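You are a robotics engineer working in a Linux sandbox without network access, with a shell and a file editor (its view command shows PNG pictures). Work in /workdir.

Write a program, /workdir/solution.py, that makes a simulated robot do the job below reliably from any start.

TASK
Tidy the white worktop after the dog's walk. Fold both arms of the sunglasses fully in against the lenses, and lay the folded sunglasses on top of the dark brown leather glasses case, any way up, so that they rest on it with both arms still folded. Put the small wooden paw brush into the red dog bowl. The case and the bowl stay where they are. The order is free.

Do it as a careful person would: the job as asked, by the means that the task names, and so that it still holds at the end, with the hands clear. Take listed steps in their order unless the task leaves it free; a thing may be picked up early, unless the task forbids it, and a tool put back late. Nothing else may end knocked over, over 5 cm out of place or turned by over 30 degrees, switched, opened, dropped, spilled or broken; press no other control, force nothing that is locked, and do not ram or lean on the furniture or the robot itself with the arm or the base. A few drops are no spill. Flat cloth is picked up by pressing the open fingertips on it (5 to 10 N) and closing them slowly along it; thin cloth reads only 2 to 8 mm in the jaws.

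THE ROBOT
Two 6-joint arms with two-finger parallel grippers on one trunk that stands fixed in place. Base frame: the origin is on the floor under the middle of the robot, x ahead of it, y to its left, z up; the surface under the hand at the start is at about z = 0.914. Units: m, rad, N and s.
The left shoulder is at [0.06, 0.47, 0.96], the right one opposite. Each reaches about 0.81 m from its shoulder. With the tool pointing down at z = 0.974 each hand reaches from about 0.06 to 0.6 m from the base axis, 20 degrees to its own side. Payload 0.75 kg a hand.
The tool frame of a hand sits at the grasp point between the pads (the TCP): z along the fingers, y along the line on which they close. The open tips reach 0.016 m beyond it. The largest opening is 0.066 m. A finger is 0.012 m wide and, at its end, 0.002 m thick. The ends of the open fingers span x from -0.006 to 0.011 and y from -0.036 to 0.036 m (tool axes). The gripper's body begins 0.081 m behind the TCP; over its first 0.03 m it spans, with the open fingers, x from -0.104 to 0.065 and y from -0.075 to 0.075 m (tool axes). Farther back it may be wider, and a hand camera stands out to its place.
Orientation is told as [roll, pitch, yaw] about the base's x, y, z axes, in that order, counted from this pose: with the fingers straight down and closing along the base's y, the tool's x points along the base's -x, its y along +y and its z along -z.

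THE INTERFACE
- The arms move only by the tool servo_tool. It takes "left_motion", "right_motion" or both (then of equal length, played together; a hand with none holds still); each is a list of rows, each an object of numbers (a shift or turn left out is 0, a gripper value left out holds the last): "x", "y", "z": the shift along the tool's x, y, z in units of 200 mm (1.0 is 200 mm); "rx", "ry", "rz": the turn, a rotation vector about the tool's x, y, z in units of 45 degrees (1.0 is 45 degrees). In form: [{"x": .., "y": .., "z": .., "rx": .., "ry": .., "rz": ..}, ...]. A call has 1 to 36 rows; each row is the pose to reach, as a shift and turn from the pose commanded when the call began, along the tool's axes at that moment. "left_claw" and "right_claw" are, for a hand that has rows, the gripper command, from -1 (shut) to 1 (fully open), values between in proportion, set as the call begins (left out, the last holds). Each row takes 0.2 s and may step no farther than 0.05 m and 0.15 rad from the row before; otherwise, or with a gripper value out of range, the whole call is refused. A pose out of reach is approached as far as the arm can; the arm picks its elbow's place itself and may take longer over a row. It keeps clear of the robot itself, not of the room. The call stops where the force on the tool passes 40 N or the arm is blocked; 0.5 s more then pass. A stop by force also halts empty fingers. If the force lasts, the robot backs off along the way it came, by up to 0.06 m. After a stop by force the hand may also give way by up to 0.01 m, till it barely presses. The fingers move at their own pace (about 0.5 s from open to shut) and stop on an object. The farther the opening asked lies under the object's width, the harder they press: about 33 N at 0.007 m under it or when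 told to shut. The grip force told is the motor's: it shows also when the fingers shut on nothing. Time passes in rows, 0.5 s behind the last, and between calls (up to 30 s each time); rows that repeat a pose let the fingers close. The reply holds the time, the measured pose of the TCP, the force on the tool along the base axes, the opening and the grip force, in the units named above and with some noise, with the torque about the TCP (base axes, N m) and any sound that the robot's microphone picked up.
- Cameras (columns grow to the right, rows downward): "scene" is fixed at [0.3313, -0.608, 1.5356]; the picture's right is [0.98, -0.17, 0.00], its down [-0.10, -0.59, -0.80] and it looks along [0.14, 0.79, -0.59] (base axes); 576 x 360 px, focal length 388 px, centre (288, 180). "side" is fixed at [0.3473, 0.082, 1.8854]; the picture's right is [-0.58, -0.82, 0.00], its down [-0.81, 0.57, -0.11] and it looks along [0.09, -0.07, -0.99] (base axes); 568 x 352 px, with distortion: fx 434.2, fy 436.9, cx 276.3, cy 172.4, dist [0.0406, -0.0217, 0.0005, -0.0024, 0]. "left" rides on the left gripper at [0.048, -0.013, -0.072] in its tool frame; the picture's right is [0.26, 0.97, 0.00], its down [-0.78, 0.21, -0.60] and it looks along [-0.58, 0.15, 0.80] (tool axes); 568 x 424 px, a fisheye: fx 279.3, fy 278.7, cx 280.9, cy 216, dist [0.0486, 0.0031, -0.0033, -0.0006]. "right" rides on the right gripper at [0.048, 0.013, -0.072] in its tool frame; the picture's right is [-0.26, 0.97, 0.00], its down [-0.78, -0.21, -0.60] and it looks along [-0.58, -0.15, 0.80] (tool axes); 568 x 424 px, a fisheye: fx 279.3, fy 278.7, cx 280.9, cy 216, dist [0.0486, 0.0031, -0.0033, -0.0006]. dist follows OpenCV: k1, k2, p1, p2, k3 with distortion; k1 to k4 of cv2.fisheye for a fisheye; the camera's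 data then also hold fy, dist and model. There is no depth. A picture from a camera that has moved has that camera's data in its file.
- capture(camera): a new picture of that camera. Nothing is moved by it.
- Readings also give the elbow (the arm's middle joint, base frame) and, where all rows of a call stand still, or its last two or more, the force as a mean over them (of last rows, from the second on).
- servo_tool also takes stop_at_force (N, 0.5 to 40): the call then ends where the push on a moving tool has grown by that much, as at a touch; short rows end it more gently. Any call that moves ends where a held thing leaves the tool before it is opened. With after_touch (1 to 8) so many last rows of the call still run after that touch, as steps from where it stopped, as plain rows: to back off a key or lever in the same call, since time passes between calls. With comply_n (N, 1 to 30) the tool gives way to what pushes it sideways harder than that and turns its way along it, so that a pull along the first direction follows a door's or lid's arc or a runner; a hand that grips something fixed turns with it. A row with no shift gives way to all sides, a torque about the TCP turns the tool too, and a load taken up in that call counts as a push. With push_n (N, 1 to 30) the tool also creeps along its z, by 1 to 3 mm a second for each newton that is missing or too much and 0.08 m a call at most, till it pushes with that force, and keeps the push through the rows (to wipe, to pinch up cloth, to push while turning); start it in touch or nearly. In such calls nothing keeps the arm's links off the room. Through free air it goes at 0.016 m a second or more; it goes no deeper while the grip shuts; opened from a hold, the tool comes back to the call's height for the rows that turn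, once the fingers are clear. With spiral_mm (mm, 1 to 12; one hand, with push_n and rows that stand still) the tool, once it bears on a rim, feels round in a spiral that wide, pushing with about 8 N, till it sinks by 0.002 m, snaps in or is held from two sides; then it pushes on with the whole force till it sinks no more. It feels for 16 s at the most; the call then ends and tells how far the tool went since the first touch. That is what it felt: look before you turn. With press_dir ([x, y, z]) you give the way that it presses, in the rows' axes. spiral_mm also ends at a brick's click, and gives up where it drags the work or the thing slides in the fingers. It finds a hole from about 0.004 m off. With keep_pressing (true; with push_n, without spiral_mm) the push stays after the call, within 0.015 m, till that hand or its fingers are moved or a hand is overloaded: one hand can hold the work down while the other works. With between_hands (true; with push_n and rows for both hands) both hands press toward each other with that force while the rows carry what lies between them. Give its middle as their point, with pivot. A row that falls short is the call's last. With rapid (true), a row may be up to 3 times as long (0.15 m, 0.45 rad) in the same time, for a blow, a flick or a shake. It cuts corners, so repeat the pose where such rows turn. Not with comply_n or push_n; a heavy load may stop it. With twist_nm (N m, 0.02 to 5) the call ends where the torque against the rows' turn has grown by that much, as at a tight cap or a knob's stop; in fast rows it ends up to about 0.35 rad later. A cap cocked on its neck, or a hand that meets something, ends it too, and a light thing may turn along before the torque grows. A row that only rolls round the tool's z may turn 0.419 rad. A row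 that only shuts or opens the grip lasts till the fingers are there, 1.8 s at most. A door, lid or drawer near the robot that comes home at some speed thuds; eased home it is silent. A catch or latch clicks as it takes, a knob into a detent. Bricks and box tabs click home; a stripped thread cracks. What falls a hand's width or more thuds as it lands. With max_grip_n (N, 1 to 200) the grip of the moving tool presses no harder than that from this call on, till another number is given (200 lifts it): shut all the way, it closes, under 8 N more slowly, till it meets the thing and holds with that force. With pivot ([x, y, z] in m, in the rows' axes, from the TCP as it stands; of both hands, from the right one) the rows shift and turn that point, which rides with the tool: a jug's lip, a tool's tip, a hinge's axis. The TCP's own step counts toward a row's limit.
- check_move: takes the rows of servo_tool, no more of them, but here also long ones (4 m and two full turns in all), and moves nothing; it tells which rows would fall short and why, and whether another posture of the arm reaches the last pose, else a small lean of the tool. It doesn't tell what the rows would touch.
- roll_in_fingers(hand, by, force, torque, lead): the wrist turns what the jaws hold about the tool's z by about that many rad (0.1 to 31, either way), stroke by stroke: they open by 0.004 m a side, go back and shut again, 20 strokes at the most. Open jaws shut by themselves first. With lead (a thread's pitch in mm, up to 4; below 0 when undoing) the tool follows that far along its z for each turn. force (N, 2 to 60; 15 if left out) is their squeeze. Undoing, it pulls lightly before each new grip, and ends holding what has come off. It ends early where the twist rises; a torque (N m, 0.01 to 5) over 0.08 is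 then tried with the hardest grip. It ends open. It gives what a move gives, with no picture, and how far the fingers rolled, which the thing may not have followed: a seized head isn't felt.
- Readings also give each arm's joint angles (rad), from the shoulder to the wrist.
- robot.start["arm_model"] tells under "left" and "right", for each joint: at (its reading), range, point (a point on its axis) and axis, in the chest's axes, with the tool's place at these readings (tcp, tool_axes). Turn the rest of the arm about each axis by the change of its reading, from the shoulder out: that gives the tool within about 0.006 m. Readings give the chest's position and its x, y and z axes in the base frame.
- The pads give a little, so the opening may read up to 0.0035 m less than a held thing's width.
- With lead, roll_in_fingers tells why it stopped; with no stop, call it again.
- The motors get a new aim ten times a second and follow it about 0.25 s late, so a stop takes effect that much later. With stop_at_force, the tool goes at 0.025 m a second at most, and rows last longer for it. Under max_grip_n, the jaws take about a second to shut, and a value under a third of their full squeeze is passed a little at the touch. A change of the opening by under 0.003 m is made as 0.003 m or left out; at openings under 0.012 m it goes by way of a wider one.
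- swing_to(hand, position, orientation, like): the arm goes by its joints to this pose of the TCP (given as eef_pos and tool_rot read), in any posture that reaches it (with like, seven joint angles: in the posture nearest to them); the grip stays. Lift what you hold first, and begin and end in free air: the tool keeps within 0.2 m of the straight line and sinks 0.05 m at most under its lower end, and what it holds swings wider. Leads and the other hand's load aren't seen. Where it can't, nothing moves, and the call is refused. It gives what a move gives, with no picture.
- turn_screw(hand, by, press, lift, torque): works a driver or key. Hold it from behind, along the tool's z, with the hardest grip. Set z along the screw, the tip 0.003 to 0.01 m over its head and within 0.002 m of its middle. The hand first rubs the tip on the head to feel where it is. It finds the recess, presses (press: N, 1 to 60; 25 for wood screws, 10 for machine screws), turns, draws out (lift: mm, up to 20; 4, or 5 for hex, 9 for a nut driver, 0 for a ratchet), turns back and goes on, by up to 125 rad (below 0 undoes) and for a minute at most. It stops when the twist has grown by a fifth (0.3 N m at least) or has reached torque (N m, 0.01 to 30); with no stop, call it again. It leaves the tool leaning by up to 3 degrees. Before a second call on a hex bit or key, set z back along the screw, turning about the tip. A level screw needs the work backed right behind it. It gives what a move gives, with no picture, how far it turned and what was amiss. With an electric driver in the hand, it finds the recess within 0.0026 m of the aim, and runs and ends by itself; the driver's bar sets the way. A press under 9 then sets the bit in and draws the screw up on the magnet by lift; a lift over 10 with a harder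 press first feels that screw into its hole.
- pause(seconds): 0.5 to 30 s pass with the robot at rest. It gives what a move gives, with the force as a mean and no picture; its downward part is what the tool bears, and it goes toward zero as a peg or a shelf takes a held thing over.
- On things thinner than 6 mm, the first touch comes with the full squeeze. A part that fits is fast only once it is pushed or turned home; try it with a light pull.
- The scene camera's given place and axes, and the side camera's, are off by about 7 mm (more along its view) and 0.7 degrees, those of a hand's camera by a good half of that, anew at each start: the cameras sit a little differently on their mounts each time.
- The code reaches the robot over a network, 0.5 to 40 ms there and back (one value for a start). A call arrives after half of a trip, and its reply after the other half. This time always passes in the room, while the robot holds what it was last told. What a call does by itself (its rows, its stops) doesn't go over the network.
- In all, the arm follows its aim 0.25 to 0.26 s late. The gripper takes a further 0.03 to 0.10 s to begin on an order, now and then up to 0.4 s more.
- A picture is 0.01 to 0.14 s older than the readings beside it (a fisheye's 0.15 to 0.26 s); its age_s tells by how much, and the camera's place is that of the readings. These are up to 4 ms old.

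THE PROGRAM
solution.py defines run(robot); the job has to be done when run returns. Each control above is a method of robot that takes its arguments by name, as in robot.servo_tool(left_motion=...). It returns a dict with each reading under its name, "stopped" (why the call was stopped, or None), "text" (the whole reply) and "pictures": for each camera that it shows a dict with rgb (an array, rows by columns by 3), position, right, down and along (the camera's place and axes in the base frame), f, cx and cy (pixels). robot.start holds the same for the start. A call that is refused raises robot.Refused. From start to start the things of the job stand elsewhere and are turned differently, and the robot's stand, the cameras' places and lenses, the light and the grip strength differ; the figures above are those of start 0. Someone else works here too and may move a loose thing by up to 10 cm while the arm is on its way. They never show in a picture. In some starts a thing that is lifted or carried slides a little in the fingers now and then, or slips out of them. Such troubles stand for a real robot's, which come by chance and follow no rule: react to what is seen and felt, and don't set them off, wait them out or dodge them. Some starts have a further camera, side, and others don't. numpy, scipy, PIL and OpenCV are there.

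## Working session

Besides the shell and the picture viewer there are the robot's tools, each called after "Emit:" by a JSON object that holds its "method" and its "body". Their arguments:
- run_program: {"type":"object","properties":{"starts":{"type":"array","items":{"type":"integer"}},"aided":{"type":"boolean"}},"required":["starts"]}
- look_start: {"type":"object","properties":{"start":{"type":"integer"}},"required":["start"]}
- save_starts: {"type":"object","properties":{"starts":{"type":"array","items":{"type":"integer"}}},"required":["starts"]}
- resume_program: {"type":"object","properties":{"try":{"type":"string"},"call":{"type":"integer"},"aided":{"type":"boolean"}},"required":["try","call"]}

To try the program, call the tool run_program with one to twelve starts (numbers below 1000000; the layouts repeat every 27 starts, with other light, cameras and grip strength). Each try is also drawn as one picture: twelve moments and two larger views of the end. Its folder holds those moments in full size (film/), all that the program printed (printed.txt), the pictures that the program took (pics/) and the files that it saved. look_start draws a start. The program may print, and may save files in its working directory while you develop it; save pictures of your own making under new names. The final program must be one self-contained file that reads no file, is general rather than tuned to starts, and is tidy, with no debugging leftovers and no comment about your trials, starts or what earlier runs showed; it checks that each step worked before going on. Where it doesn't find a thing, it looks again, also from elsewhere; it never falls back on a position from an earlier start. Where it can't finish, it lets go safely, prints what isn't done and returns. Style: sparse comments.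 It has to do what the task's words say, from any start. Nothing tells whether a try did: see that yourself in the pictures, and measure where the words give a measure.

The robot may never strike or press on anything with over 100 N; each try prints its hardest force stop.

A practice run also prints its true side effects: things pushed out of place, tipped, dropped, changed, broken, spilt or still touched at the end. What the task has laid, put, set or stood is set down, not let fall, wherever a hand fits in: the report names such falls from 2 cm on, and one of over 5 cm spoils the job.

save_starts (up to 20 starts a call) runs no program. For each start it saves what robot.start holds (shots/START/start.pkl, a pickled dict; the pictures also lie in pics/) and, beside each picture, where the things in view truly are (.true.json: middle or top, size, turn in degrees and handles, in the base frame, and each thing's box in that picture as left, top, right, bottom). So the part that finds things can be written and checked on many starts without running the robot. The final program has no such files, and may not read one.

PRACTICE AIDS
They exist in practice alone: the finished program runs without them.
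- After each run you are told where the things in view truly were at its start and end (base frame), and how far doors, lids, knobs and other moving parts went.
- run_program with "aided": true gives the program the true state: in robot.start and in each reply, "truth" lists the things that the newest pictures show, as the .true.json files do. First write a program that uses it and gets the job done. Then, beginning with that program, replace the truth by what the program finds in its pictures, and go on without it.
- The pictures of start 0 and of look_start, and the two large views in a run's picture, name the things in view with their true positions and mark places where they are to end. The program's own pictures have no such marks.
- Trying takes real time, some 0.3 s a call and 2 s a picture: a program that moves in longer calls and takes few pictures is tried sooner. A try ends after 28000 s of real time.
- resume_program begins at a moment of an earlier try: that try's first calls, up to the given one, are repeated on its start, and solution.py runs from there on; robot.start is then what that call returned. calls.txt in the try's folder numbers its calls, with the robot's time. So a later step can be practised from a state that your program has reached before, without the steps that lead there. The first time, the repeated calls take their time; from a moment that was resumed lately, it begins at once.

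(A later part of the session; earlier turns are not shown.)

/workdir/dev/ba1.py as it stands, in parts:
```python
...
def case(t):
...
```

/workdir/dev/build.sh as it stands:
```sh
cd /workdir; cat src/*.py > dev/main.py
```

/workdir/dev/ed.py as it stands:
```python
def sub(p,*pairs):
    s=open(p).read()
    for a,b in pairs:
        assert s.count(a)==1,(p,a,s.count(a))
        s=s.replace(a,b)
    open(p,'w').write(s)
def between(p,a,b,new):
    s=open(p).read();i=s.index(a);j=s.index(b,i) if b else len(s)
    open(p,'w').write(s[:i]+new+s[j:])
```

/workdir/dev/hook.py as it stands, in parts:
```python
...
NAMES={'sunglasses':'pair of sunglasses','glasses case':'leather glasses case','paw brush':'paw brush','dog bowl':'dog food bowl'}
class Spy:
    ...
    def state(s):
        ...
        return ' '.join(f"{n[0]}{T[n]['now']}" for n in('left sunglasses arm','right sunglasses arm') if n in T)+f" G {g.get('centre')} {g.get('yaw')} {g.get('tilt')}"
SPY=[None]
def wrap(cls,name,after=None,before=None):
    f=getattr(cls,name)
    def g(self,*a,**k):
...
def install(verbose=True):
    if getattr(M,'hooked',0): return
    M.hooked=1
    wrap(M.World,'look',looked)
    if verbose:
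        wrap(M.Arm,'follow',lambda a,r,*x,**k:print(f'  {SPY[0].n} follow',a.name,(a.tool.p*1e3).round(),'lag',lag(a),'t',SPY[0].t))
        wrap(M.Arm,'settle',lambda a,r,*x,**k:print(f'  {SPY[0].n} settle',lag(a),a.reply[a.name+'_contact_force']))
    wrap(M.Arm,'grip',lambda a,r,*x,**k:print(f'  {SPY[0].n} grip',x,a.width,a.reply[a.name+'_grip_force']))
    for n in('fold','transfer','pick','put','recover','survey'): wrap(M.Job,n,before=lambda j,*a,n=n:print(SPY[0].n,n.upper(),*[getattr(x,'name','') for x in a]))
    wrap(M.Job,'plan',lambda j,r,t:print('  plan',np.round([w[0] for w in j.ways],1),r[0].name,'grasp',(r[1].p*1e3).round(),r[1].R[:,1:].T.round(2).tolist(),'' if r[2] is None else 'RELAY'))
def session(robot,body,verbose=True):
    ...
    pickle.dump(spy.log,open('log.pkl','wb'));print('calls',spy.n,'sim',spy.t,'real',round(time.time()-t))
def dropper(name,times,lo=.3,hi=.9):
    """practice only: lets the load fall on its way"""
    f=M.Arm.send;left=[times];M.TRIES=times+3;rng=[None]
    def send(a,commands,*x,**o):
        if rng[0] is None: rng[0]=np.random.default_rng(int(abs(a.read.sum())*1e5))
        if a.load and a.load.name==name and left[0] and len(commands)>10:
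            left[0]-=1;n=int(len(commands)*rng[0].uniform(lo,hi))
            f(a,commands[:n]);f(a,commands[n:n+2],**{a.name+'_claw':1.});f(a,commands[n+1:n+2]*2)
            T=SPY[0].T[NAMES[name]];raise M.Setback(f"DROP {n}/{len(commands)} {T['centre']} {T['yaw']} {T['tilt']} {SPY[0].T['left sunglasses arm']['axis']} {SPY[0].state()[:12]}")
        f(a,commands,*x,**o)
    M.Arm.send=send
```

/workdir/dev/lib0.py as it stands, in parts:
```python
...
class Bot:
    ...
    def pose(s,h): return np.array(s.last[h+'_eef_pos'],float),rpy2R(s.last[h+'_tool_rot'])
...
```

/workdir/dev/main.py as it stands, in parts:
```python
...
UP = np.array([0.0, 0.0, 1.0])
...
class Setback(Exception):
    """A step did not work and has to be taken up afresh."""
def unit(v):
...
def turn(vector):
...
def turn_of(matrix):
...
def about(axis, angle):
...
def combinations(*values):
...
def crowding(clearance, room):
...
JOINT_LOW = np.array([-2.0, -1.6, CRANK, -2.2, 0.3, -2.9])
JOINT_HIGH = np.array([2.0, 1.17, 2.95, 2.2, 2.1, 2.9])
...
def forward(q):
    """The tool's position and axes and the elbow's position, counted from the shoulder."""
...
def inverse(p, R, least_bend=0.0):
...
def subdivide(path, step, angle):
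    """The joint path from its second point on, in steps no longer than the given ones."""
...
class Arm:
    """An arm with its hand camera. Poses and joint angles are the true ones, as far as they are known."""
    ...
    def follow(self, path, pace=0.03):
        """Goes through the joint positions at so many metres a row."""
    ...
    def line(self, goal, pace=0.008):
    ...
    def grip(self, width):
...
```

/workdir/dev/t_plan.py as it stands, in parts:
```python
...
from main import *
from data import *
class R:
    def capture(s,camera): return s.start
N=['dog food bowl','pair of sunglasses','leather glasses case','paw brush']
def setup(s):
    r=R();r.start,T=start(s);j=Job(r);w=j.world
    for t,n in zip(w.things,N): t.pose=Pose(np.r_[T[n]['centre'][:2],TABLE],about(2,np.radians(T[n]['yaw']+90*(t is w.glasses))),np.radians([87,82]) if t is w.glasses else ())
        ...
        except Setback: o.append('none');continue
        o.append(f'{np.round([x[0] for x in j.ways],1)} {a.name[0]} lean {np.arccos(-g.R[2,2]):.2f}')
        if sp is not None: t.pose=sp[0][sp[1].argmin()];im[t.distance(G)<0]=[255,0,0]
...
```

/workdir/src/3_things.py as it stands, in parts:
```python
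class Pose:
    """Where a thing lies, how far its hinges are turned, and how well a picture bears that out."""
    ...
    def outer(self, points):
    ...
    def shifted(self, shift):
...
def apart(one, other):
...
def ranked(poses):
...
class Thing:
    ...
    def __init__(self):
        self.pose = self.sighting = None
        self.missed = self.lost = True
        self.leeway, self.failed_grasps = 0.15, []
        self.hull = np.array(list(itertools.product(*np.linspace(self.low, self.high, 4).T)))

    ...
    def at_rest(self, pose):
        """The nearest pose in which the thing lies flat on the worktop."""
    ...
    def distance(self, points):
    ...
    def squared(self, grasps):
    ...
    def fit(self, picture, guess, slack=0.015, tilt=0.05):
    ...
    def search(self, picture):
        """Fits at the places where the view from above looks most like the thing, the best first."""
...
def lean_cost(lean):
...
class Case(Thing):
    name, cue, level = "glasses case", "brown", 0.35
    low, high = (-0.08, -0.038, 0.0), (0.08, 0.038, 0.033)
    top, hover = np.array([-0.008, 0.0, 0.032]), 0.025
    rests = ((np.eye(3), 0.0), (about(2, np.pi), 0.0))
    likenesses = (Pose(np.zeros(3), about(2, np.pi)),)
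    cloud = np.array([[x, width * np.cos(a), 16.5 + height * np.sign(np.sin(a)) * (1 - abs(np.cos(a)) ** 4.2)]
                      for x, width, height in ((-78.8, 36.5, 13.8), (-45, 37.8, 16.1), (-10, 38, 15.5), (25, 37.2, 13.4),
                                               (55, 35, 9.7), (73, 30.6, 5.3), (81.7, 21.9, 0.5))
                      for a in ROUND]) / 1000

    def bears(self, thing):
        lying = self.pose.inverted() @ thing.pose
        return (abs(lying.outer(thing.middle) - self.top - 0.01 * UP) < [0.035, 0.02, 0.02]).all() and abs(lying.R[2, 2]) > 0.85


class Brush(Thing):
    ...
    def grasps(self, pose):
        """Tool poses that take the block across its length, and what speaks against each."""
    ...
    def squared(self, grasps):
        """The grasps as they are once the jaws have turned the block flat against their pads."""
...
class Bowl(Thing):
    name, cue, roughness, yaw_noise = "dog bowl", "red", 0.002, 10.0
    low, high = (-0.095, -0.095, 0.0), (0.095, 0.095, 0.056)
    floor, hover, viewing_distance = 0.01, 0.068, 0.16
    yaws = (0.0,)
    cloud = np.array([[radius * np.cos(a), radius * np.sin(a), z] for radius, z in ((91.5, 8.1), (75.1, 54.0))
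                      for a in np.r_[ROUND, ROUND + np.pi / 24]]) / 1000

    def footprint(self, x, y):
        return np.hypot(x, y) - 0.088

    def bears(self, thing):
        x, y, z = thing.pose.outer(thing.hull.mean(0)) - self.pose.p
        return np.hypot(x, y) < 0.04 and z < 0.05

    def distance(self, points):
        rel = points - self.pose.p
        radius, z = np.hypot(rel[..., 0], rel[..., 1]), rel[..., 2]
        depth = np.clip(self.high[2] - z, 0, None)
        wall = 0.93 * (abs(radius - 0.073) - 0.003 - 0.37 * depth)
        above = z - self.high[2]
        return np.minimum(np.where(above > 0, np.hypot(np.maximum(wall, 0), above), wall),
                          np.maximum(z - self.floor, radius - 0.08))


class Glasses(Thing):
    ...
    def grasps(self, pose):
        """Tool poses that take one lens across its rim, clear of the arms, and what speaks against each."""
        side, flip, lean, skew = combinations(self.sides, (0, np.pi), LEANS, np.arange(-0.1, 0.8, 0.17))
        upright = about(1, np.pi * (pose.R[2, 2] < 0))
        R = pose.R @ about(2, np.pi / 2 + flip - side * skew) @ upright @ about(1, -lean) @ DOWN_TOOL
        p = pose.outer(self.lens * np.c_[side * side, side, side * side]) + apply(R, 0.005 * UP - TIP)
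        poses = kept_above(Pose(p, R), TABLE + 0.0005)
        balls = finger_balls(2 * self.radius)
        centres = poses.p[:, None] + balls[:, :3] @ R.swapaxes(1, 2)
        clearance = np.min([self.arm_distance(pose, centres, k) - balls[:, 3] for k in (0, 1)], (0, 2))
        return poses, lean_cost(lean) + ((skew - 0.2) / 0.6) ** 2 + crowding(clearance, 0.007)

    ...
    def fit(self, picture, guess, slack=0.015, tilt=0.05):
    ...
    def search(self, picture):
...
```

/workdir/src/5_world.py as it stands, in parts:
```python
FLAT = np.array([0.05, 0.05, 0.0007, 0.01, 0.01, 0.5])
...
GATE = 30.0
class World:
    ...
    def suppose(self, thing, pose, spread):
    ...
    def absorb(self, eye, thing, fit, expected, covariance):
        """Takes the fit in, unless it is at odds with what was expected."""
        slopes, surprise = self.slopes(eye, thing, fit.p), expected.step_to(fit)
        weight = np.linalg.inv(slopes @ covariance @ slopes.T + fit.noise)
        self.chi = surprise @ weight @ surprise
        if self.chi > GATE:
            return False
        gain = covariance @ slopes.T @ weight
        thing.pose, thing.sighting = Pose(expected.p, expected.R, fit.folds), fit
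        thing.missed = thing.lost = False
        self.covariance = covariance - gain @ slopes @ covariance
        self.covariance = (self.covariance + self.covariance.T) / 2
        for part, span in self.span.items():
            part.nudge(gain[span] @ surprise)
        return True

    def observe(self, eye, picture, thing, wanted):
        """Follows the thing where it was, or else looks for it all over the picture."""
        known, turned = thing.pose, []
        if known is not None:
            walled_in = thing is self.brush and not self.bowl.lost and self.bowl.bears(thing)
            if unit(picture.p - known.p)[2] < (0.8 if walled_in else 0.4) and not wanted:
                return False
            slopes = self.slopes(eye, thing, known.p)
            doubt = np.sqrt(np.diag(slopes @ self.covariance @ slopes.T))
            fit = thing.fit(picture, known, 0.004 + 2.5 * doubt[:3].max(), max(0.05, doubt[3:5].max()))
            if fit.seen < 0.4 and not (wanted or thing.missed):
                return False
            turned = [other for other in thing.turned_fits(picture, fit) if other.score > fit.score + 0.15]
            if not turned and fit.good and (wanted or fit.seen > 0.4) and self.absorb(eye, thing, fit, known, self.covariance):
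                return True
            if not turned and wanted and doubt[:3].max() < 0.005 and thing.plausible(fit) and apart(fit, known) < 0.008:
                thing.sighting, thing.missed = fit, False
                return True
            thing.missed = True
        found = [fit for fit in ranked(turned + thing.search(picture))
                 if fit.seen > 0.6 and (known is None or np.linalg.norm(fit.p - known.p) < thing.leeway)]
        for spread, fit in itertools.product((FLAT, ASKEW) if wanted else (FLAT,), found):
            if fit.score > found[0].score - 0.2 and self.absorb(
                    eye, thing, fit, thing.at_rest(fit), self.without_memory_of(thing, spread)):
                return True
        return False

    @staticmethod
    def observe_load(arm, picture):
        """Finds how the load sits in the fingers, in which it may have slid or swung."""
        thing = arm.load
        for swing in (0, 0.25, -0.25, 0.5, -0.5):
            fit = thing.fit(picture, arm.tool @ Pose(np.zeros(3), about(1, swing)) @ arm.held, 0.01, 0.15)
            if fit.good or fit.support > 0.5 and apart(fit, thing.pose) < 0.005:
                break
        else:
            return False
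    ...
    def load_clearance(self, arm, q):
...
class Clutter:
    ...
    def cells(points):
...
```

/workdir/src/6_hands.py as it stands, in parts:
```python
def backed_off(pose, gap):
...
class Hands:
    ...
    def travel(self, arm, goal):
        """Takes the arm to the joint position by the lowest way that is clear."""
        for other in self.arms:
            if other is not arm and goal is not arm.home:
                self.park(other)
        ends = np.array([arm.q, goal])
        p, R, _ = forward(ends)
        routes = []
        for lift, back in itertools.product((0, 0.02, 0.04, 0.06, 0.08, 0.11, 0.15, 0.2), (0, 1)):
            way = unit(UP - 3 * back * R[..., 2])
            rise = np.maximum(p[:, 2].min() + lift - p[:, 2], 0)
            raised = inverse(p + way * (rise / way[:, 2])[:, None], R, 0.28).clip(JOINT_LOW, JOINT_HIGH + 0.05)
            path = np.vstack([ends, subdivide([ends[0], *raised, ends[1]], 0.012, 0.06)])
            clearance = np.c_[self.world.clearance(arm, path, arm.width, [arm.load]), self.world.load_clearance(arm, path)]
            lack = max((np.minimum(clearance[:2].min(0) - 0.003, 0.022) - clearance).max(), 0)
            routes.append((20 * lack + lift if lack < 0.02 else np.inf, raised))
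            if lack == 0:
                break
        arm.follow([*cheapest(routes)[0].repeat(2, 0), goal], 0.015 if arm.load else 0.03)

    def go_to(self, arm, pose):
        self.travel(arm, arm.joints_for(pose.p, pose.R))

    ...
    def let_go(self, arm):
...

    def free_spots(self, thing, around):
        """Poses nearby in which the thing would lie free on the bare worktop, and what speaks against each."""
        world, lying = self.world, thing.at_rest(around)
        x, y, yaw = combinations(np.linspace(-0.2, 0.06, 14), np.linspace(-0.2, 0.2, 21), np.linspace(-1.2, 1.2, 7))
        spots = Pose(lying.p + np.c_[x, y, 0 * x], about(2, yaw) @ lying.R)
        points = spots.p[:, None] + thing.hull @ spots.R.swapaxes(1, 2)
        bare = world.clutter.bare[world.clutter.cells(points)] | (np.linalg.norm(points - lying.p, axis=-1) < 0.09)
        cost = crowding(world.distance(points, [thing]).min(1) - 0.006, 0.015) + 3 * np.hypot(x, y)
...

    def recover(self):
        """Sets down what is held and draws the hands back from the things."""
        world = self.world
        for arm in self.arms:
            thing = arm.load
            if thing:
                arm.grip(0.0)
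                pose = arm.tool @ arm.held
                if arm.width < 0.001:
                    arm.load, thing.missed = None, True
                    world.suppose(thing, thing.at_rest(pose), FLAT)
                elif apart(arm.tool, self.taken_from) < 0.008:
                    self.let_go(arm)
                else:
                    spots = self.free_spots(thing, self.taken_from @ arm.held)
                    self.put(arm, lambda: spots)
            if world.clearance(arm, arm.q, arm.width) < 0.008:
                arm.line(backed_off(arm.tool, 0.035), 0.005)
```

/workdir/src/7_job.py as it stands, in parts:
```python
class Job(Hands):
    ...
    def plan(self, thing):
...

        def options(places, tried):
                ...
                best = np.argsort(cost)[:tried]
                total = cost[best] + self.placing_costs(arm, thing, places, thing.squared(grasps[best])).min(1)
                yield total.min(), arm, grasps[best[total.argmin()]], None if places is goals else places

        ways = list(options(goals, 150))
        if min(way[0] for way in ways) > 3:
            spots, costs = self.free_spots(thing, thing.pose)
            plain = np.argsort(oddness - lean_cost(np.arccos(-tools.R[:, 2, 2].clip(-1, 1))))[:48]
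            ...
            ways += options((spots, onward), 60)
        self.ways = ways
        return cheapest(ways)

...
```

```bash
cd /workdir && cp dev/wrap.py solution.py && python - <<'EOF'
import sys;sys.path.insert(0,'dev')
from ed import *
between('src/6_hands.py','        ends = np.array([arm.q, goal])','    def go_to','''        ends = np.array([arm.q, goal])
        p, R, _ = forward(ends)
        routes = []
        for lift, back, stages in itertools.product((0, 0.015, 0.03, 0.045, 0.06, 0.08, 0.11, 0.15, 0.2), (0, 1), (2, 7)):
            way = unit(UP - 3 * back * R[..., 2])
            rise = np.maximum(p[:, 2].min() + lift - p[:, 2], 0)
            route = inverse(np.linspace(*(p + way * (rise / way[:, 2])[:, None]), stages),
                            turn(np.linspace(0, turn_of(R[1] @ R[0].T), stages)) @ R[0], 0.28).clip(JOINT_LOW, JOINT_HIGH + 0.05)
            path = np.vstack([ends[0], subdivide([ends[0], *route, goal], 0.012, 0.06)])
            clearance = np.c_[self.world.clearance(arm, path, arm.width, [arm.load]), self.world.load_clearance(arm, path)]
            lack = max((np.minimum(clearance[[0, -1]].min(0) - 0.003, 0.022) - clearance).max(), 0)
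            cost = 20 * lack + forward(path)[0][:, 2].max() + 0.001 * len(path)
            routes.append((cost if lack < 0.02 else np.inf, [route[0], *route, route[-1], goal]))
        arm.follow(*cheapest(routes), 0.015 if arm.load else 0.03)

''')
between('src/6_hands.py','    def recover','','''    def recover(self):
        """Puts back what is held and draws the hands back from the things."""
        world = self.world
        for arm in self.arms:
            thing = arm.load
            if thing:
                arm.grip(0.0)
                if arm.width < 0.001:
                    arm.load, thing.missed = None, True
                    world.suppose(thing, thing.at_rest(arm.tool @ arm.held), FLAT)
                else:
                    if apart(arm.tool, self.taken_from) > 0.025:
                        self.go_to(arm, self.taken_from.shifted(0.02 * UP))
                    arm.line(self.taken_from, 0.004)
                    self.let_go(arm)
            if world.clearance(arm, arm.q, arm.width) < 0.008:
                arm.line(backed_off(arm.tool, 0.035), 0.005)
''')
between('src/6_hands.py','    def free_spots','    def recover','''    def free_spots(self, thing):
        """Poses nearby in which the thing would lie free on the bare worktop, and what speaks against each."""
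        world, lying = self.world, thing.at_rest(thing.pose)
        x, y, yaw = combinations(np.linspace(-0.2, 0.06, 14), np.linspace(-0.2, 0.2, 21), np.linspace(-1.2, 1.2, 7))
        spots = Pose(lying.p + np.c_[x, y, 0 * x], about(2, yaw) @ lying.R)
        points = spots.p[:, None] + thing.hull @ spots.R.swapaxes(1, 2)
        bare = world.clutter.bare[world.clutter.cells(points)] | (np.linalg.norm(points - lying.p, axis=-1) < 0.09)
        cost = crowding(world.distance(points, [thing]).min(1) - 0.006, 0.015) + 3 * np.hypot(x, y)
        free = np.isfinite(cost) & (bare.mean(1) > 0.8)
        return spots[free], cost[free]

''')
sub('src/7_job.py',('self.free_spots(thing, thing.pose)','self.free_spots(thing)'),('        self.ways = ways\n',''),
 ('thing.squared(grasps[best])).min(1)','thing.squared(grasps[best])).min(1, initial=np.inf)'))
sub('src/5_world.py',('''        self.chi = surprise @ weight @ surprise
        if self.chi > GATE:''','''        if surprise @ weight @ surprise > GATE:'''))
sub('src/3_things.py',('np.array([-0.008, 0.0, 0.032]), 0.025','np.array([-0.008, 0.0, 0.032]), 0.02'),('0.01, 0.068, 0.16','0.01, 0.064, 0.16'),
 ('LEANS, np.arange(-0.1, 0.8, 0.17))','LEANS, np.radians([0, 15, 30, 45]))'),
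 ('lean_cost(lean) + ((skew - 0.2) / 0.6) ** 2 + crowding(clearance, 0.007)','lean_cost(lean) + skew ** 4 + 0.5 * np.sin(6 * skew) ** 2 + crowding(clearance, 0.009)'))
sub('dev/hook.py',("np.round([w[0] for w in j.ways],1)","np.round(COSTS[0],1)"),("    M.hooked=1\n","""    M.hooked=1
    cheapest=M.cheapest
    def noted(o):
        o=list(o);COSTS[0]=[x[0] for x in o];return cheapest(o)
    M.cheapest=noted
"""),("SPY=[None]\n","SPY=[None];COSTS=[None]\n"))
between('dev/hook.py','def dropper','','''def dropper(name,times,lo=.2,hi=.9):
    """practice only: lets the load slip on its way"""
    f=M.Arm.send;left=[times];M.TRIES=times+4;rng=[None]
    def send(a,commands,*x,**o):
        if rng[0] is None: rng[0]=np.random.default_rng(int(abs(a.read.sum())*1e5))
        if a.load and a.load.name==name and left[0] and len(commands)>10:
            left[0]-=1;n=int(len(commands)*rng[0].uniform(lo,hi))
            f(a,commands[:n]);z=SPY[0].T[NAMES[name]]['centre'][2]
            f(a,commands[n:n+2],**{a.name+'_claw':min(2*(a.width+.005)/.066-1,1.)});f(a,commands[n+1:n+2]*2,**{a.name+'_claw':-1.})
            T=SPY[0].T[NAMES[name]];raise M.Setback(f"DROP {n}/{len(commands)} {z} {T['centre']} {T['yaw']} {T['tilt']} {SPY[0].state()[:12]}")
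        f(a,commands,*x,**o)
    M.Arm.send=send
''')
sub('dev/t_plan.py',("{np.round([x[0] for x in j.ways],1)}","{np.round(hook.COSTS[0],1)}"),("from data import *","from data import *\nimport hook\nc0=hook.M.cheapest\ndef noted(o):\n    o=list(o);hook.COSTS[0]=[x[0] for x in o];return c0(o)\nhook.M.cheapest=noted"),("lean {np.arccos(-g.R[2,2]):.2f}","lean {np.arccos(-g.R[2,2]):.2f} skew {np.arcsin(abs(g.R[1 if t is w.glasses else 0,1])):.2f}"))
EOF
sh dev/build.sh; timeout 500 python dev/t_plan.py 2>&1 | cut -d'|' -f1 | paste - - -
```

```text
0 [0.3 inf] r lean 0.15 skew 0.52 	1 [0.2 1. ] r lean 0.15 skew 0.52 	2 [0.3 inf] r lean 0.30 skew 0.52 
3 [5.8 0.2] l lean 0.45 skew 0.52 	4 [0.3 inf] r lean 0.30 skew 0.52 	5 [0.2 inf] r lean 0.15 skew 0.52 
6 [0.3 1.7] r lean 0.30 skew 0.52 	7 [1.9 0.3] l lean 0.45 skew 0.52 	8 [0.1 inf] r lean 0.15 skew 0.52 
9 [0.6 0.2] l lean 0.45 skew 0.52 	10 [0.9 2.9] r lean 0.60 skew 0.00 	11 [0.8 0.2] l lean 0.15 skew 0.52 
12 [0.4 2.4] r lean 0.45 skew 0.52 	13 [3.4 0.5] l lean 0.45 skew 0.52 	14 [0.7 inf] r lean 0.60 skew 0.52 
15 [0.7 0.2] l lean 0.45 skew 0.52 	16 [0.5 inf] r lean 0.15 skew 0.00 	17 [0.3 6. ] r lean 0.30 skew 0.52 
18 [0.4 6. ] r lean 0.30 skew 0.52 	19 [0.2 inf] r lean 0.15 skew 0.52 	20 [0.2 3.5] r lean 0.45 skew 0.52 
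21 [1.  2.3] r lean 0.60 skew 0.52 	22 [0.2 inf] r lean 0.15 skew 0.52 	23 [1.  7.3] r lean 0.60 skew 0.00 
24 [0.6 0.1] l lean 0.30 skew 0.52 	25 [0.4 0.2] l lean 0.45 skew 0.52 	26 [1.3 1.2] l lean 0.75 skew 0.52 
```

```bash
cd /workdir && python - <<'EOF'
import sys;sys.path.insert(0,'dev')
from ed import *
sub('src/5_world.py',('''        found = [fit for fit in ranked(turned + thing.search(picture))
                 if fit.seen > 0.6 and (known is None or np.linalg.norm(fit.p - known.p) < thing.leeway)]
''','''        found = [fit for fit in ranked(turned + thing.search(picture)) if fit.seen > 0.6 and self.could_lie(thing, fit)]
'''),('''    @staticmethod
    def observe_load''','''    def could_lie(self, thing, pose):
        in_case = thing is not self.case and not self.case.lost and self.case.distance(pose.outer(thing.hull.mean(0))) < -0.005
        return not in_case and (thing.lost or np.linalg.norm(pose.p - thing.pose.p) < 0.15)

    @staticmethod
    def observe_load'''))
sub('src/3_things.py',('self.leeway, self.failed_grasps = 0.15, []','self.failed_grasps = []'))
EOF
sh dev/build.sh; grep -n leeway dev/*.py; cat > solution.py <<'EOF'
import sys
sys.path.insert(0,'/workdir/dev')
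from hook import *
def run(robot):
    dropper('sunglasses',4,.3,.8);dropper('paw brush',2,.2,.55);M.TRIES=8
    session(robot,M.run)
EOF
```

```text
(no output)
```

Emit:
{"method": "run_program", "body": {"starts": [27,28,33,34,38,41,44,53], "aided": true}}

```text
start 27: the program ran to its end; ended at 530 s after 312 calls; force stops 0; side effects: none; picture: runs/023_start27/film.png
truly, at the start (base frame, m): left sunglasses arm middle [0.522, -0.101, 0.997], turned to 0.0 degrees (shut 0.0, open 87.0); right sunglasses arm middle [0.512, -0.241, 0.997], turned to 0.0 degrees (shut 0.0, open 87.0); pair of sunglasses middle [0.514, -0.171, 0.917], turned -94.0 degrees; leather glasses case middle [0.422, -0.01, 0.93], turned -157.0 degrees; paw brush middle [0.627, -0.003, 0.931], turned 82.0 degrees; dog food bowl middle [0.545, 0.192, 0.941], turned -112.0 degrees
truly, at the end (base frame, m): left sunglasses arm middle [0.419, -0.003, 0.958], turned to 87.0 degrees (shut 0.0, open 87.0); right sunglasses arm middle [0.418, -0.003, 0.965], turned to 81.8 degrees (shut 0.0, open 87.0); pair of sunglasses middle [0.418, -0.002, 0.95], turned -153.0 degrees; leather glasses case middle [0.41, -0.005, 0.93], turned -154.0 degrees; paw brush middle [0.546, 0.191, 0.941], turned 135.0 degrees; dog food bowl middle [0.545, 0.192, 0.941], turned -112.0 degrees; crate bolt middle [0.354, -0.289, 0.641], slid to 0.0 (shut 0.0, open 0.043); right drawer middle [0.571, -0.577, 0.741], slid to 0.0 (shut 0.0, open 0.42)
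truly, parts that move: left sunglasses arm turns from 0 (shut) to 87 (open) degrees: 0 at the start, 0 to 87 on the way, 87 at the end; right sunglasses arm turns from 0 (shut) to 87 (open) degrees: 0 at the start, 0 to 81.8 on the way, 81.8 at the end; crate bolt slides from 0 (shut) to 43 (open) mm: 0 at the start, 0 to 0 on the way, 0 at the end; right drawer slides from 0 (shut) to 420 (open) mm: 0 at the start, 0 to 0 on the way, 0 at the end; left drawer slides from 0 (shut) to 420 (open) mm: 0 at the start, 0 to 0 on the way, 0 at the end; jar clasp turns from 0 (shut) to 75 (open) degrees: 0 at the start, 0 to 0 on the way, 0 at the end
Setback: DROP 10/27 0.973 [0.565, -0.072, 0.931] 68.0 0 l87.0 r81.8 
Setback: DROP 8/25 0.975 [0.529, -0.024, 0.931] 68.0 0 l87.0 r81.8 
   !! 140 None {'heard': 'thud'}
Setback: DROP 14/25 0.966 [0.479, -0.076, 0.917] -167.0 89 l87.0 r81.8 
Setback: DROP 7/15 0.966 [0.443, -0.064, 0.93] -157.0 60 l87.0 r81.8 
Setback: DROP 11/19 0.964 [0.454, -0.081, 0.917] -163.0 89 l87.0 r81.8 
Setback: DROP 5/13 0.962 [0.447, -0.061, 0.93] -156.0 61 l87.0 r81.8 
Setback: lost sight of the sunglasses
   !! 268 stopped in row 9 (right hand): the held thing left the tool; the comma {}
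Setback: the right arm stopped in row 9 (right hand): the held thing left the tool; the co
calls 312 sim 529.6 real 554

start 28: the program ran to its end; ended at 342 s after 203 calls; force stops 2, the hardest at 40 N; side effects: none; picture: runs/023_start28/film.png
truly, at the start (base frame, m): left sunglasses arm middle [0.447, -0.011, 0.997], turned to 0.0 degrees (shut 0.0, open 87.0); right sunglasses arm middle [0.458, -0.151, 0.997], turned to 0.0 degrees (shut 0.0, open 87.0); pair of sunglasses middle [0.45, -0.081, 0.917], turned -86.0 degrees; leather glasses case middle [0.328, 0.056, 0.93], turned -166.0 degrees; paw brush middle [0.517, -0.032, 0.931], turned 93.0 degrees; dog food bowl middle [0.432, 0.255, 0.941], turned -105.0 degrees; jar clasp middle [0.67, 0.131, 1.08], turned to 0.0 degrees (shut 0.0, open 75.0); snap hook middle [0.625, 0.107, 0.931], turned -118.0 degrees; treat jar lid middle [0.697, 0.161, 1.131], turned to -0.0 degrees (shut 0.0, open 150.0); dog biscuit middle [0.678, 0.164, 1.021], turned -35.0 degrees; dog biscuit middle [0.672, 0.175, 0.998], turned 87.0 degrees; dog biscuit middle [0.675, 0.203, 0.991], turned -125.0 degrees; dotted dog lead middle [0.656, -0.008, 0.93], its own corners [[0.612, 0.067, 0.915], [0.663, -0.053, 0.915], [0.662, -0.053, 0.945], [0.612, 0.067, 0.945]], 19% lying open; dog biscuit middle [0.667, 0.195, 0.959], turned -104.0 degrees; dog biscuit middle [0.685, 0.177, 0.979], turned 165.0 degrees
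truly, at the end (base frame, m): left sunglasses arm middle [0.338, 0.057, 0.958], turned to 87.0 degrees (shut 0.0, open 87.0); right sunglasses arm middle [0.337, 0.056, 0.965], turned to 81.8 degrees (shut 0.0, open 87.0); pair of sunglasses middle [0.338, 0.058, 0.95], turned -164.0 degrees; leather glasses case middle [0.328, 0.057, 0.93], turned -165.0 degrees; paw brush middle [0.434, 0.256, 0.941], turned 130.0 degrees; dog food bowl middle [0.432, 0.255, 0.941], turned -105.0 degrees; right drawer middle [0.566, -0.475, 0.741], slid to 0.0 (shut 0.0, open 0.42)
truly, parts that move: left sunglasses arm turns from 0 (shut) to 87 (open) degrees: 0 at the start, 0 to 87 on the way, 87 at the end; right sunglasses arm turns from 0 (shut) to 87 (open) degrees: 0 at the start, 0 to 81.8 on the way, 81.8 at the end; jar clasp turns from 0 (shut) to 75 (open) degrees: 0 at the start, 0 to 0 on the way, 0 at the end; treat jar lid turns from 0 (shut) to 150 (open) degrees: -0 at the start, -0 to -0 on the way, -0 at the end; right drawer slides from 0 (shut) to 420 (open) mm: 0 at the start, 0 to 0 on the way, 0 at the end; left drawer slides from 0 (shut) to 420 (open) mm: 0 at the start, 0 to 0 on the way, 0 at the end; crate bolt slides from 0 (shut) to 43 (open) mm: 0 at the start, 0 to 0 on the way, 0 at the end
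Setback: DROP 14/29 1.006 [0.506, 0.12, 0.931] 88.0 0 l87.0 r81.8 
Setback: DROP 12/23 0.998 [0.57, 0.182, 0.931] 74.0 180 l87.0 r81.8 
   !! 93 stopped in row 7 (left hand): the force on the tool passed its limit a {}
   !! 95 stopped in row 4 (left hand): the force on the tool passed its limit a {}
Setback: DROP 20/29 0.965 [0.402, 0.005, 0.917] -161.0 89 l87.0 r81.8 
Setback: DROP 10/14 0.976 [0.338, 0.058, 0.95] -164.0 89 l87.0 r81.8 
calls 203 sim 342.0 real 354

start 33: the program ran to its end; ended at 441 s after 255 calls; force stops 0; side effects: food bowl was pushed out of place; picture: runs/023_start33/film.png
truly, at the start (base frame, m): left sunglasses arm middle [0.48, -0.009, 0.997], turned to 0.0 degrees (shut 0.0, open 87.0); right sunglasses arm middle [0.484, -0.15, 0.997], turned to 0.0 degrees (shut 0.0, open 87.0); pair of sunglasses middle [0.48, -0.079, 0.917], turned -88.0 degrees; leather glasses case middle [0.362, 0.086, 0.93], turned 56.0 degrees; paw brush middle [0.474, 0.057, 0.931], turned -91.0 degrees; dog food bowl middle [0.56, 0.233, 0.941], turned -88.0 degrees; jar clasp middle [0.709, 0.123, 1.08], turned to 0.0 degrees (shut 0.0, open 75.0); snap hook middle [0.662, 0.101, 0.931], turned -120.0 degrees
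truly, at the end (base frame, m): left sunglasses arm middle [0.358, 0.082, 0.958], turned to 87.0 degrees (shut 0.0, open 87.0); right sunglasses arm middle [0.358, 0.081, 0.965], turned to 81.8 degrees (shut 0.0, open 87.0); pair of sunglasses middle [0.357, 0.082, 0.95], turned -124.0 degrees; leather glasses case middle [0.36, 0.088, 0.93], turned 56.0 degrees; paw brush middle [0.577, 0.28, 0.941], turned -62.0 degrees; dog food bowl middle [0.592, 0.29, 0.941], turned -95.0 degrees; right drawer middle [0.579, -0.477, 0.741], slid to 0.0 (shut 0.0, open 0.42)
truly, parts that move: left sunglasses arm turns from 0 (shut) to 87 (open) degrees: 0 at the start, 0 to 87 on the way, 87 at the end; right sunglasses arm turns from 0 (shut) to 87 (open) degrees: 0 at the start, 0 to 81.9 on the way, 81.8 at the end; jar clasp turns from 0 (shut) to 75 (open) degrees: 0 at the start, 0 to 0 on the way, 0 at the end; right drawer slides from 0 (shut) to 420 (open) mm: 0 at the start, 0 to 0 on the way, 0 at the end; left drawer slides from 0 (shut) to 420 (open) mm: 0 at the start, 0 to 0 on the way, 0 at the end; crate bolt slides from 0 (shut) to 43 (open) mm: 0 at the start, 0 to 0 on the way, 0 at the end; treat jar lid turns from 0 (shut) to 150 (open) degrees: -0 at the start, -0 to -0 on the way, -0 at the end
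Setback: DROP 12/25 0.996 [0.505, 0.137, 0.932] -28.0 90 l87.0 r81.8 
Setback: DROP 7/18 0.985 [0.527, 0.181, 0.931] -8.0 77 l87.0 r81.8 
   !! 86 stopped in row 10 (right hand): the held thing left the tool; the comm {}
Setback: the right arm stopped in row 10 (right hand): the held thing left the tool; the c
Setback: DROP 11/21 0.966 [0.435, 0.013, 0.917] -130.0 89 l87.0 r81.8 
Setback: DROP 6/15 0.968 [0.421, 0.03, 0.917] -130.0 89 l87.0 r70.1 
Setback: DROP 9/16 0.966 [0.393, 0.051, 0.935] -124.0 46 l87.0 r81.8 
calls 255 sim 441.2 real 466

start 34: the program ran to its end; ended at 400 s after 234 calls; force stops 0; side effects: none; picture: runs/023_start34/film.png
truly, at the start (base frame, m): left sunglasses arm middle [0.447, 0.063, 0.997], turned to 0.0 degrees (shut 0.0, open 87.0); right sunglasses arm middle [0.439, -0.078, 0.997], turned to 0.0 degrees (shut 0.0, open 87.0); pair of sunglasses middle [0.441, -0.007, 0.917], turned -93.0 degrees; leather glasses case middle [0.381, 0.196, 0.93], turned -99.0 degrees; paw brush middle [0.541, 0.121, 0.931], turned -96.0 degrees; dog food bowl middle [0.549, 0.297, 0.941], turned -93.0 degrees; jar clasp middle [0.687, 0.174, 1.08], turned to 0.0 degrees (shut 0.0, open 75.0); snap hook middle [0.639, 0.156, 0.931], turned -125.0 degrees; treat jar lid middle [0.717, 0.2, 1.131], turned to -0.0 degrees (shut 0.0, open 150.0); dog biscuit middle [0.7, 0.206, 1.021], turned -42.0 degrees; dog biscuit middle [0.695, 0.218, 0.998], turned 79.0 degrees; dog biscuit middle [0.702, 0.244, 0.991], turned -132.0 degrees; dog biscuit middle [0.692, 0.238, 0.959], turned -112.0 degrees
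truly, at the end (base frame, m): left sunglasses arm middle [0.397, 0.189, 0.958], turned to 87.0 degrees (shut 0.0, open 87.0); right sunglasses arm middle [0.397, 0.189, 0.964], turned to 81.8 degrees (shut 0.0, open 87.0); pair of sunglasses middle [0.396, 0.189, 0.949], turned -103.0 degrees; leather glasses case middle [0.382, 0.196, 0.93], turned -99.0 degrees; paw brush middle [0.549, 0.305, 0.942], turned -14.0 degrees; dog food bowl middle [0.549, 0.298, 0.941], turned -93.0 degrees; right drawer middle [0.504, -0.412, 0.741], slid to 0.0 (shut 0.0, open 0.42)
truly, parts that move: left sunglasses arm turns from 0 (shut) to 87 (open) degrees: 0 at the start, 0 to 87 on the way, 87 at the end; right sunglasses arm turns from 0 (shut) to 87 (open) degrees: 0 at the start, 0 to 81.8 on the way, 81.8 at the end; jar clasp turns from 0 (shut) to 75 (open) degrees: 0 at the start, 0 to 0 on the way, 0 at the end; treat jar lid turns from 0 (shut) to 150 (open) degrees: -0 at the start, -0 to -0 on the way, -0 at the end; right drawer slides from 0 (shut) to 420 (open) mm: 0 at the start, 0 to 0 on the way, 0 at the end; left drawer slides from 0 (shut) to 420 (open) mm: 0 at the start, 0 to 0 on the way, 0 at the end; crate bolt slides from 0 (shut) to 43 (open) mm: 0 at the start, 0 to 0 on the way, 0 at the end
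Setback: DROP 10/28 1.007 [0.595, 0.141, 0.931] -116.0 180 l87.0 r81.7 
   !! 96 None {'heard': 'thud'}
Setback: DROP 6/28 1.038 [0.613, 0.144, 0.932] -71.0 90 l87.0 r81.7 
Setback: the paw brush moved
Setback: DROP 13/26 0.97 [0.424, 0.094, 0.917] -132.0 89 l87.0 r81.8 
Setback: DROP 6/20 0.968 [0.427, 0.108, 0.917] -129.0 89 l87.0 r81.8 
Setback: DROP 11/16 0.969 [0.396, 0.189, 0.949] -103.0 88 l87.0 r81.8 
calls 234 sim 399.6 real 430

start 38: the program ran to its end; ended at 507 s after 283 calls; force stops 0; side effects: none; picture: runs/023_start38/film.png
truly, at the start (base frame, m): left sunglasses arm middle [0.431, 0.087, 0.997], turned to 0.0 degrees (shut 0.0, open 87.0); right sunglasses arm middle [0.434, -0.054, 0.997], turned to 0.0 degrees (shut 0.0, open 87.0); pair of sunglasses middle [0.43, 0.016, 0.917], turned -89.0 degrees; leather glasses case middle [0.332, 0.163, 0.93], turned 16.0 degrees; paw brush middle [0.491, 0.144, 0.931], turned -31.0 degrees; dog food bowl middle [0.405, 0.361, 0.941], turned 118.0 degrees; jar clasp middle [0.661, 0.217, 1.08], turned to 0.0 degrees (shut 0.0, open 75.0); snap hook middle [0.614, 0.195, 0.931], turned -121.0 degrees; treat jar lid middle [0.689, 0.245, 1.131], turned to -0.0 degrees (shut 0.0, open 150.0); dog biscuit middle [0.671, 0.249, 1.021], turned -38.0 degrees; dog biscuit middle [0.665, 0.261, 0.998], turned 83.0 degrees; dotted dog lead middle [0.639, 0.079, 0.93], its own corners [[0.599, 0.156, 0.915], [0.644, 0.033, 0.915], [0.643, 0.033, 0.945], [0.6, 0.156, 0.945]], 19% lying open; dog biscuit middle [0.67, 0.288, 0.991], turned -128.0 degrees; dog biscuit middle [0.661, 0.281, 0.959], turned -107.0 degrees; dog biscuit middle [0.678, 0.262, 0.979], turned 162.0 degrees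; dog biscuit middle [0.673, 0.245, 0.958], turned 67.0 degrees
truly, at the end (base frame, m): left sunglasses arm middle [0.315, 0.176, 0.956], turned to 87.0 degrees (shut 0.0, open 87.0); right sunglasses arm middle [0.316, 0.174, 0.95], turned to 81.9 degrees (shut 0.0, open 87.0); pair of sunglasses middle [0.314, 0.177, 0.965], turned -167.0 degrees; leather glasses case middle [0.327, 0.174, 0.93], turned 13.0 degrees; paw brush middle [0.412, 0.369, 0.942], turned 0.0 degrees; dog food bowl middle [0.405, 0.361, 0.941], turned 118.0 degrees; right drawer middle [0.525, -0.383, 0.741], slid to 0.0 (shut 0.0, open 0.42)
truly, parts that move: left sunglasses arm turns from 0 (shut) to 87 (open) degrees: 0 at the start, 0 to 87 on the way, 87 at the end; right sunglasses arm turns from 0 (shut) to 87 (open) degrees: 0 at the start, 0 to 82.6 on the way, 81.9 at the end; jar clasp turns from 0 (shut) to 75 (open) degrees: 0 at the start, 0 to 0 on the way, 0 at the end; treat jar lid turns from 0 (shut) to 150 (open) degrees: -0 at the start, -0 to -0 on the way, -0 at the end; crate bolt slides from 0 (shut) to 43 (open) mm: 0 at the start, 0 to 0 on the way, 0 at the end; left drawer slides from 0 (shut) to 420 (open) mm: 0 at the start, 0 to 0 on the way, 0 at the end; right drawer slides from 0 (shut) to 420 (open) mm: 0 at the start, 0 to 0 on the way, 0 at the end
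Setback: DROP 9/25 1.003 [0.527, 0.244, 0.931] -64.0 180 l87.0 r81.8 
Setback: DROP 9/23 1.015 [0.538, 0.289, 0.931] -68.0 77 l87.0 r81.8 
Setback: the paw brush moved
Setback: DROP 19/33 0.968 [0.374, 0.084, 0.917] 0.0 89 l87.0 r81.8 
Setback: DROP 11/19 0.965 [0.329, 0.094, 0.917] 5.0 89 l87.0 r81.8 
Setback: DROP 6/13 0.965 [0.359, 0.05, 0.932] 41.0 83 l87.0 r81.9 
Setback: DROP 6/19 0.978 [0.353, 0.08, 0.932] 36.0 83 l87.0 r81.9 
calls 283 sim 506.5 real 530

start 41: the program ran to its end; ended at 434 s after 226 calls; force stops 0; side effects: paw brush was dropped, not set down; paw brush was let fall 9 cm into its place; picture: runs/023_start41/film.png
truly, at the start (base frame, m): left sunglasses arm middle [0.512, -0.051, 0.997], turned to 0.0 degrees (shut 0.0, open 87.0); right sunglasses arm middle [0.519, -0.192, 0.997], turned to 0.0 degrees (shut 0.0, open 87.0); pair of sunglasses middle [0.513, -0.121, 0.917], turned -87.0 degrees; leather glasses case middle [0.395, 0.077, 0.93], turned -5.0 degrees; paw brush middle [0.581, 0.012, 0.931], turned 101.0 degrees; dog food bowl middle [0.486, 0.259, 0.941], turned 10.0 degrees
truly, at the end (base frame, m): left sunglasses arm middle [0.385, 0.08, 0.958], turned to 87.0 degrees (shut 0.0, open 87.0); right sunglasses arm middle [0.385, 0.08, 0.965], turned to 81.8 degrees (shut 0.0, open 87.0); pair of sunglasses middle [0.385, 0.081, 0.95], turned -180.0 degrees; leather glasses case middle [0.392, 0.081, 0.93], turned 0.0 degrees; paw brush middle [0.687, 0.11, 0.936], turned 111.0 degrees; dog food bowl middle [0.486, 0.259, 0.941], turned 10.0 degrees
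truly, parts that move: left sunglasses arm turns from 0 (shut) to 87 (open) degrees: 0 at the start, 0 to 87 on the way, 87 at the end; right sunglasses arm turns from 0 (shut) to 87 (open) degrees: 0 at the start, 0 to 81.9 on the way, 81.8 at the end; left drawer slides from 0 (shut) to 420 (open) mm: 0 at the start, 0 to 0 on the way, 0 at the end; jar clasp turns from 0 (shut) to 75 (open) degrees: 0 at the start, 0 to 0 on the way, 0 at the end; crate bolt slides from 0 (shut) to 43 (open) mm: 0 at the start, 0 to 0 on the way, 0 at the end; right drawer slides from 0 (shut) to 420 (open) mm: 0 at the start, 0 to 0 on the way, 0 at the end; treat jar lid turns from 0 (shut) to 150 (open) degrees: -0 at the start, -0 to -0 on the way, -0 at the end
Setback: DROP 14/32 1.028 [0.573, 0.103, 0.931] 83.0 77 l87.0 r81.8 
Setback: the paw brush moved
   !! 75 None {'heard': 'thud'}
Setback: DROP 7/30 1.04 [0.687, 0.11, 0.936] 111.0 7 l87.0 r81.8 
Setback: no clear view of the paw brush
Setback: no hand can get there
Setback: no hand can get there
Setback: no hand can get there
Setback: no hand can get there
Setback: DROP 24/38 0.967 [0.45, 0.01, 0.917] -178.0 89 l87.0 r81.8 
Setback: DROP 5/14 0.969 [0.434, 0.007, 0.943] -178.0 0 l87.0 r70.9 
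Setback: no hand can get there
Setback: DROP 14/19 0.976 [0.395, 0.084, 0.95] 175.0 90 l87.0 r78.6 
Not done: putting the brush into the bowl
calls 226 sim 433.9 real 453

start 44: the program ran to its end; ended at 324 s after 188 calls; force stops 0; side effects: none; picture: runs/023_start44/film.png
truly, at the start (base frame, m): left sunglasses arm middle [0.474, -0.062, 0.997], turned to 0.0 degrees (shut 0.0, open 87.0); right sunglasses arm middle [0.487, -0.202, 0.997], turned to 0.0 degrees (shut 0.0, open 87.0); pair of sunglasses middle [0.478, -0.132, 0.917], turned -85.0 degrees; leather glasses case middle [0.354, 0.05, 0.93], turned 11.0 degrees; paw brush middle [0.559, -0.079, 0.931], turned 117.0 degrees; dog food bowl middle [0.538, 0.185, 0.941], turned -85.0 degrees; velvet hanger middle [0.695, 0.542, 1.25], turned -175.0 degrees; velvet hanger middle [0.683, 0.667, 1.25], turned -175.0 degrees
truly, at the end (base frame, m): left sunglasses arm middle [0.359, 0.034, 0.958], turned to 87.0 degrees (shut 0.0, open 87.0); right sunglasses arm middle [0.358, 0.034, 0.965], turned to 81.3 degrees (shut 0.0, open 87.0); pair of sunglasses middle [0.359, 0.035, 0.949], turned -170.0 degrees; leather glasses case middle [0.354, 0.051, 0.93], turned 11.0 degrees; paw brush middle [0.544, 0.18, 0.942], turned 152.0 degrees; dog food bowl middle [0.538, 0.185, 0.941], turned -85.0 degrees; crate bolt middle [0.339, -0.277, 0.641], slid to 0.0 (shut 0.0, open 0.043)
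truly, parts that move: left sunglasses arm turns from 0 (shut) to 87 (open) degrees: 0 at the start, 0 to 87 on the way, 87 at the end; right sunglasses arm turns from 0 (shut) to 87 (open) degrees: 0 at the start, 0 to 82 on the way, 81.3 at the end; crate bolt slides from 0 (shut) to 43 (open) mm: 0 at the start, 0 to 0 on the way, 0 at the end; left drawer slides from 0 (shut) to 420 (open) mm: 0 at the start, 0 to 0 on the way, 0 at the end; jar clasp turns from 0 (shut) to 75 (open) degrees: 0 at the start, 0 to 0 on the way, 0 at the end; right drawer slides from 0 (shut) to 420 (open) mm: 0 at the start, 0 to 0 on the way, 0 at the end
Setback: DROP 9/25 1.016 [0.545, 0.022, 0.931] 121.0 0 l87.0 r81.8 
Setback: DROP 8/20 1.014 [0.532, 0.037, 0.931] -179.0 77 l87.0 r81.8 
   !! 127 None {'heard': 'thud'}
Setback: DROP 17/32 0.968 [0.409, -0.025, 0.917] -154.0 89 l87.0 r81.8 
Setback: DROP 9/16 0.971 [0.378, 0.007, 0.935] -169.0 47 l87.0 r81.8 
Setback: DROP 11/19 0.978 [0.359, 0.035, 0.949] -170.0 88 l87.0 r81.3 
calls 188 sim 323.9 real 341

start 53: the program ran to its end; ended at 312 s after 173 calls; force stops 0; side effects: none; picture: runs/023_start53/film.png
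truly, at the start (base frame, m): left sunglasses arm middle [0.458, -0.023, 0.997], turned to 0.0 degrees (shut 0.0, open 87.0); right sunglasses arm middle [0.444, -0.163, 0.997], turned to 0.0 degrees (shut 0.0, open 87.0); pair of sunglasses middle [0.448, -0.093, 0.917], turned -96.0 degrees; leather glasses case middle [0.39, 0.167, 0.93], turned 68.0 degrees; paw brush middle [0.525, -0.02, 0.931], turned 77.0 degrees; dog food bowl middle [0.57, 0.206, 0.941], turned -96.0 degrees; jar clasp middle [0.703, 0.077, 1.08], turned to 0.0 degrees (shut 0.0, open 75.0)
truly, at the end (base frame, m): left sunglasses arm middle [0.388, 0.149, 0.958], turned to 87.0 degrees (shut 0.0, open 87.0); right sunglasses arm middle [0.388, 0.148, 0.965], turned to 81.8 degrees (shut 0.0, open 87.0); pair of sunglasses middle [0.388, 0.149, 0.95], turned -108.0 degrees; leather glasses case middle [0.39, 0.167, 0.93], turned 68.0 degrees; paw brush middle [0.565, 0.194, 0.941], turned 164.0 degrees; dog food bowl middle [0.57, 0.206, 0.941], turned -96.0 degrees; right drawer middle [0.493, -0.501, 0.741], slid to 0.0 (shut 0.0, open 0.42)
truly, parts that move: left sunglasses arm turns from 0 (shut) to 87 (open) degrees: 0 at the start, 0 to 87 on the way, 87 at the end; right sunglasses arm turns from 0 (shut) to 87 (open) degrees: 0 at the start, 0 to 81.8 on the way, 81.8 at the end; jar clasp turns from 0 (shut) to 75 (open) degrees: 0 at the start, 0 to 0 on the way, 0 at the end; right drawer slides from 0 (shut) to 420 (open) mm: 0 at the start, 0 to 0 on the way, 0 at the end; left drawer slides from 0 (shut) to 420 (open) mm: 0 at the start, 0 to 0 on the way, 0 at the end; crate bolt slides from 0 (shut) to 43 (open) mm: 0 at the start, 0 to 0 on the way, 0 at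 the end; treat jar lid turns from 0 (shut) to 150 (open) degrees: -0 at the start, -0 to -0 on the way, -0 at the end
Setback: DROP 6/19 0.964 [0.501, -0.058, 0.932] 52.0 90 l87.0 r81.8 
Setback: DROP 9/18 0.959 [0.393, -0.018, 0.931] 89.0 77 l87.0 r81.8 
Setback: the paw brush moved
Setback: DROP 12/26 0.967 [0.447, 0.03, 0.917] -103.0 89 l87.0 r81.8 
Setback: DROP 15/20 0.972 [0.388, 0.149, 0.95] -108.0 88 l87.0 r81.8 
calls 173 sim 311.3 real 343
```

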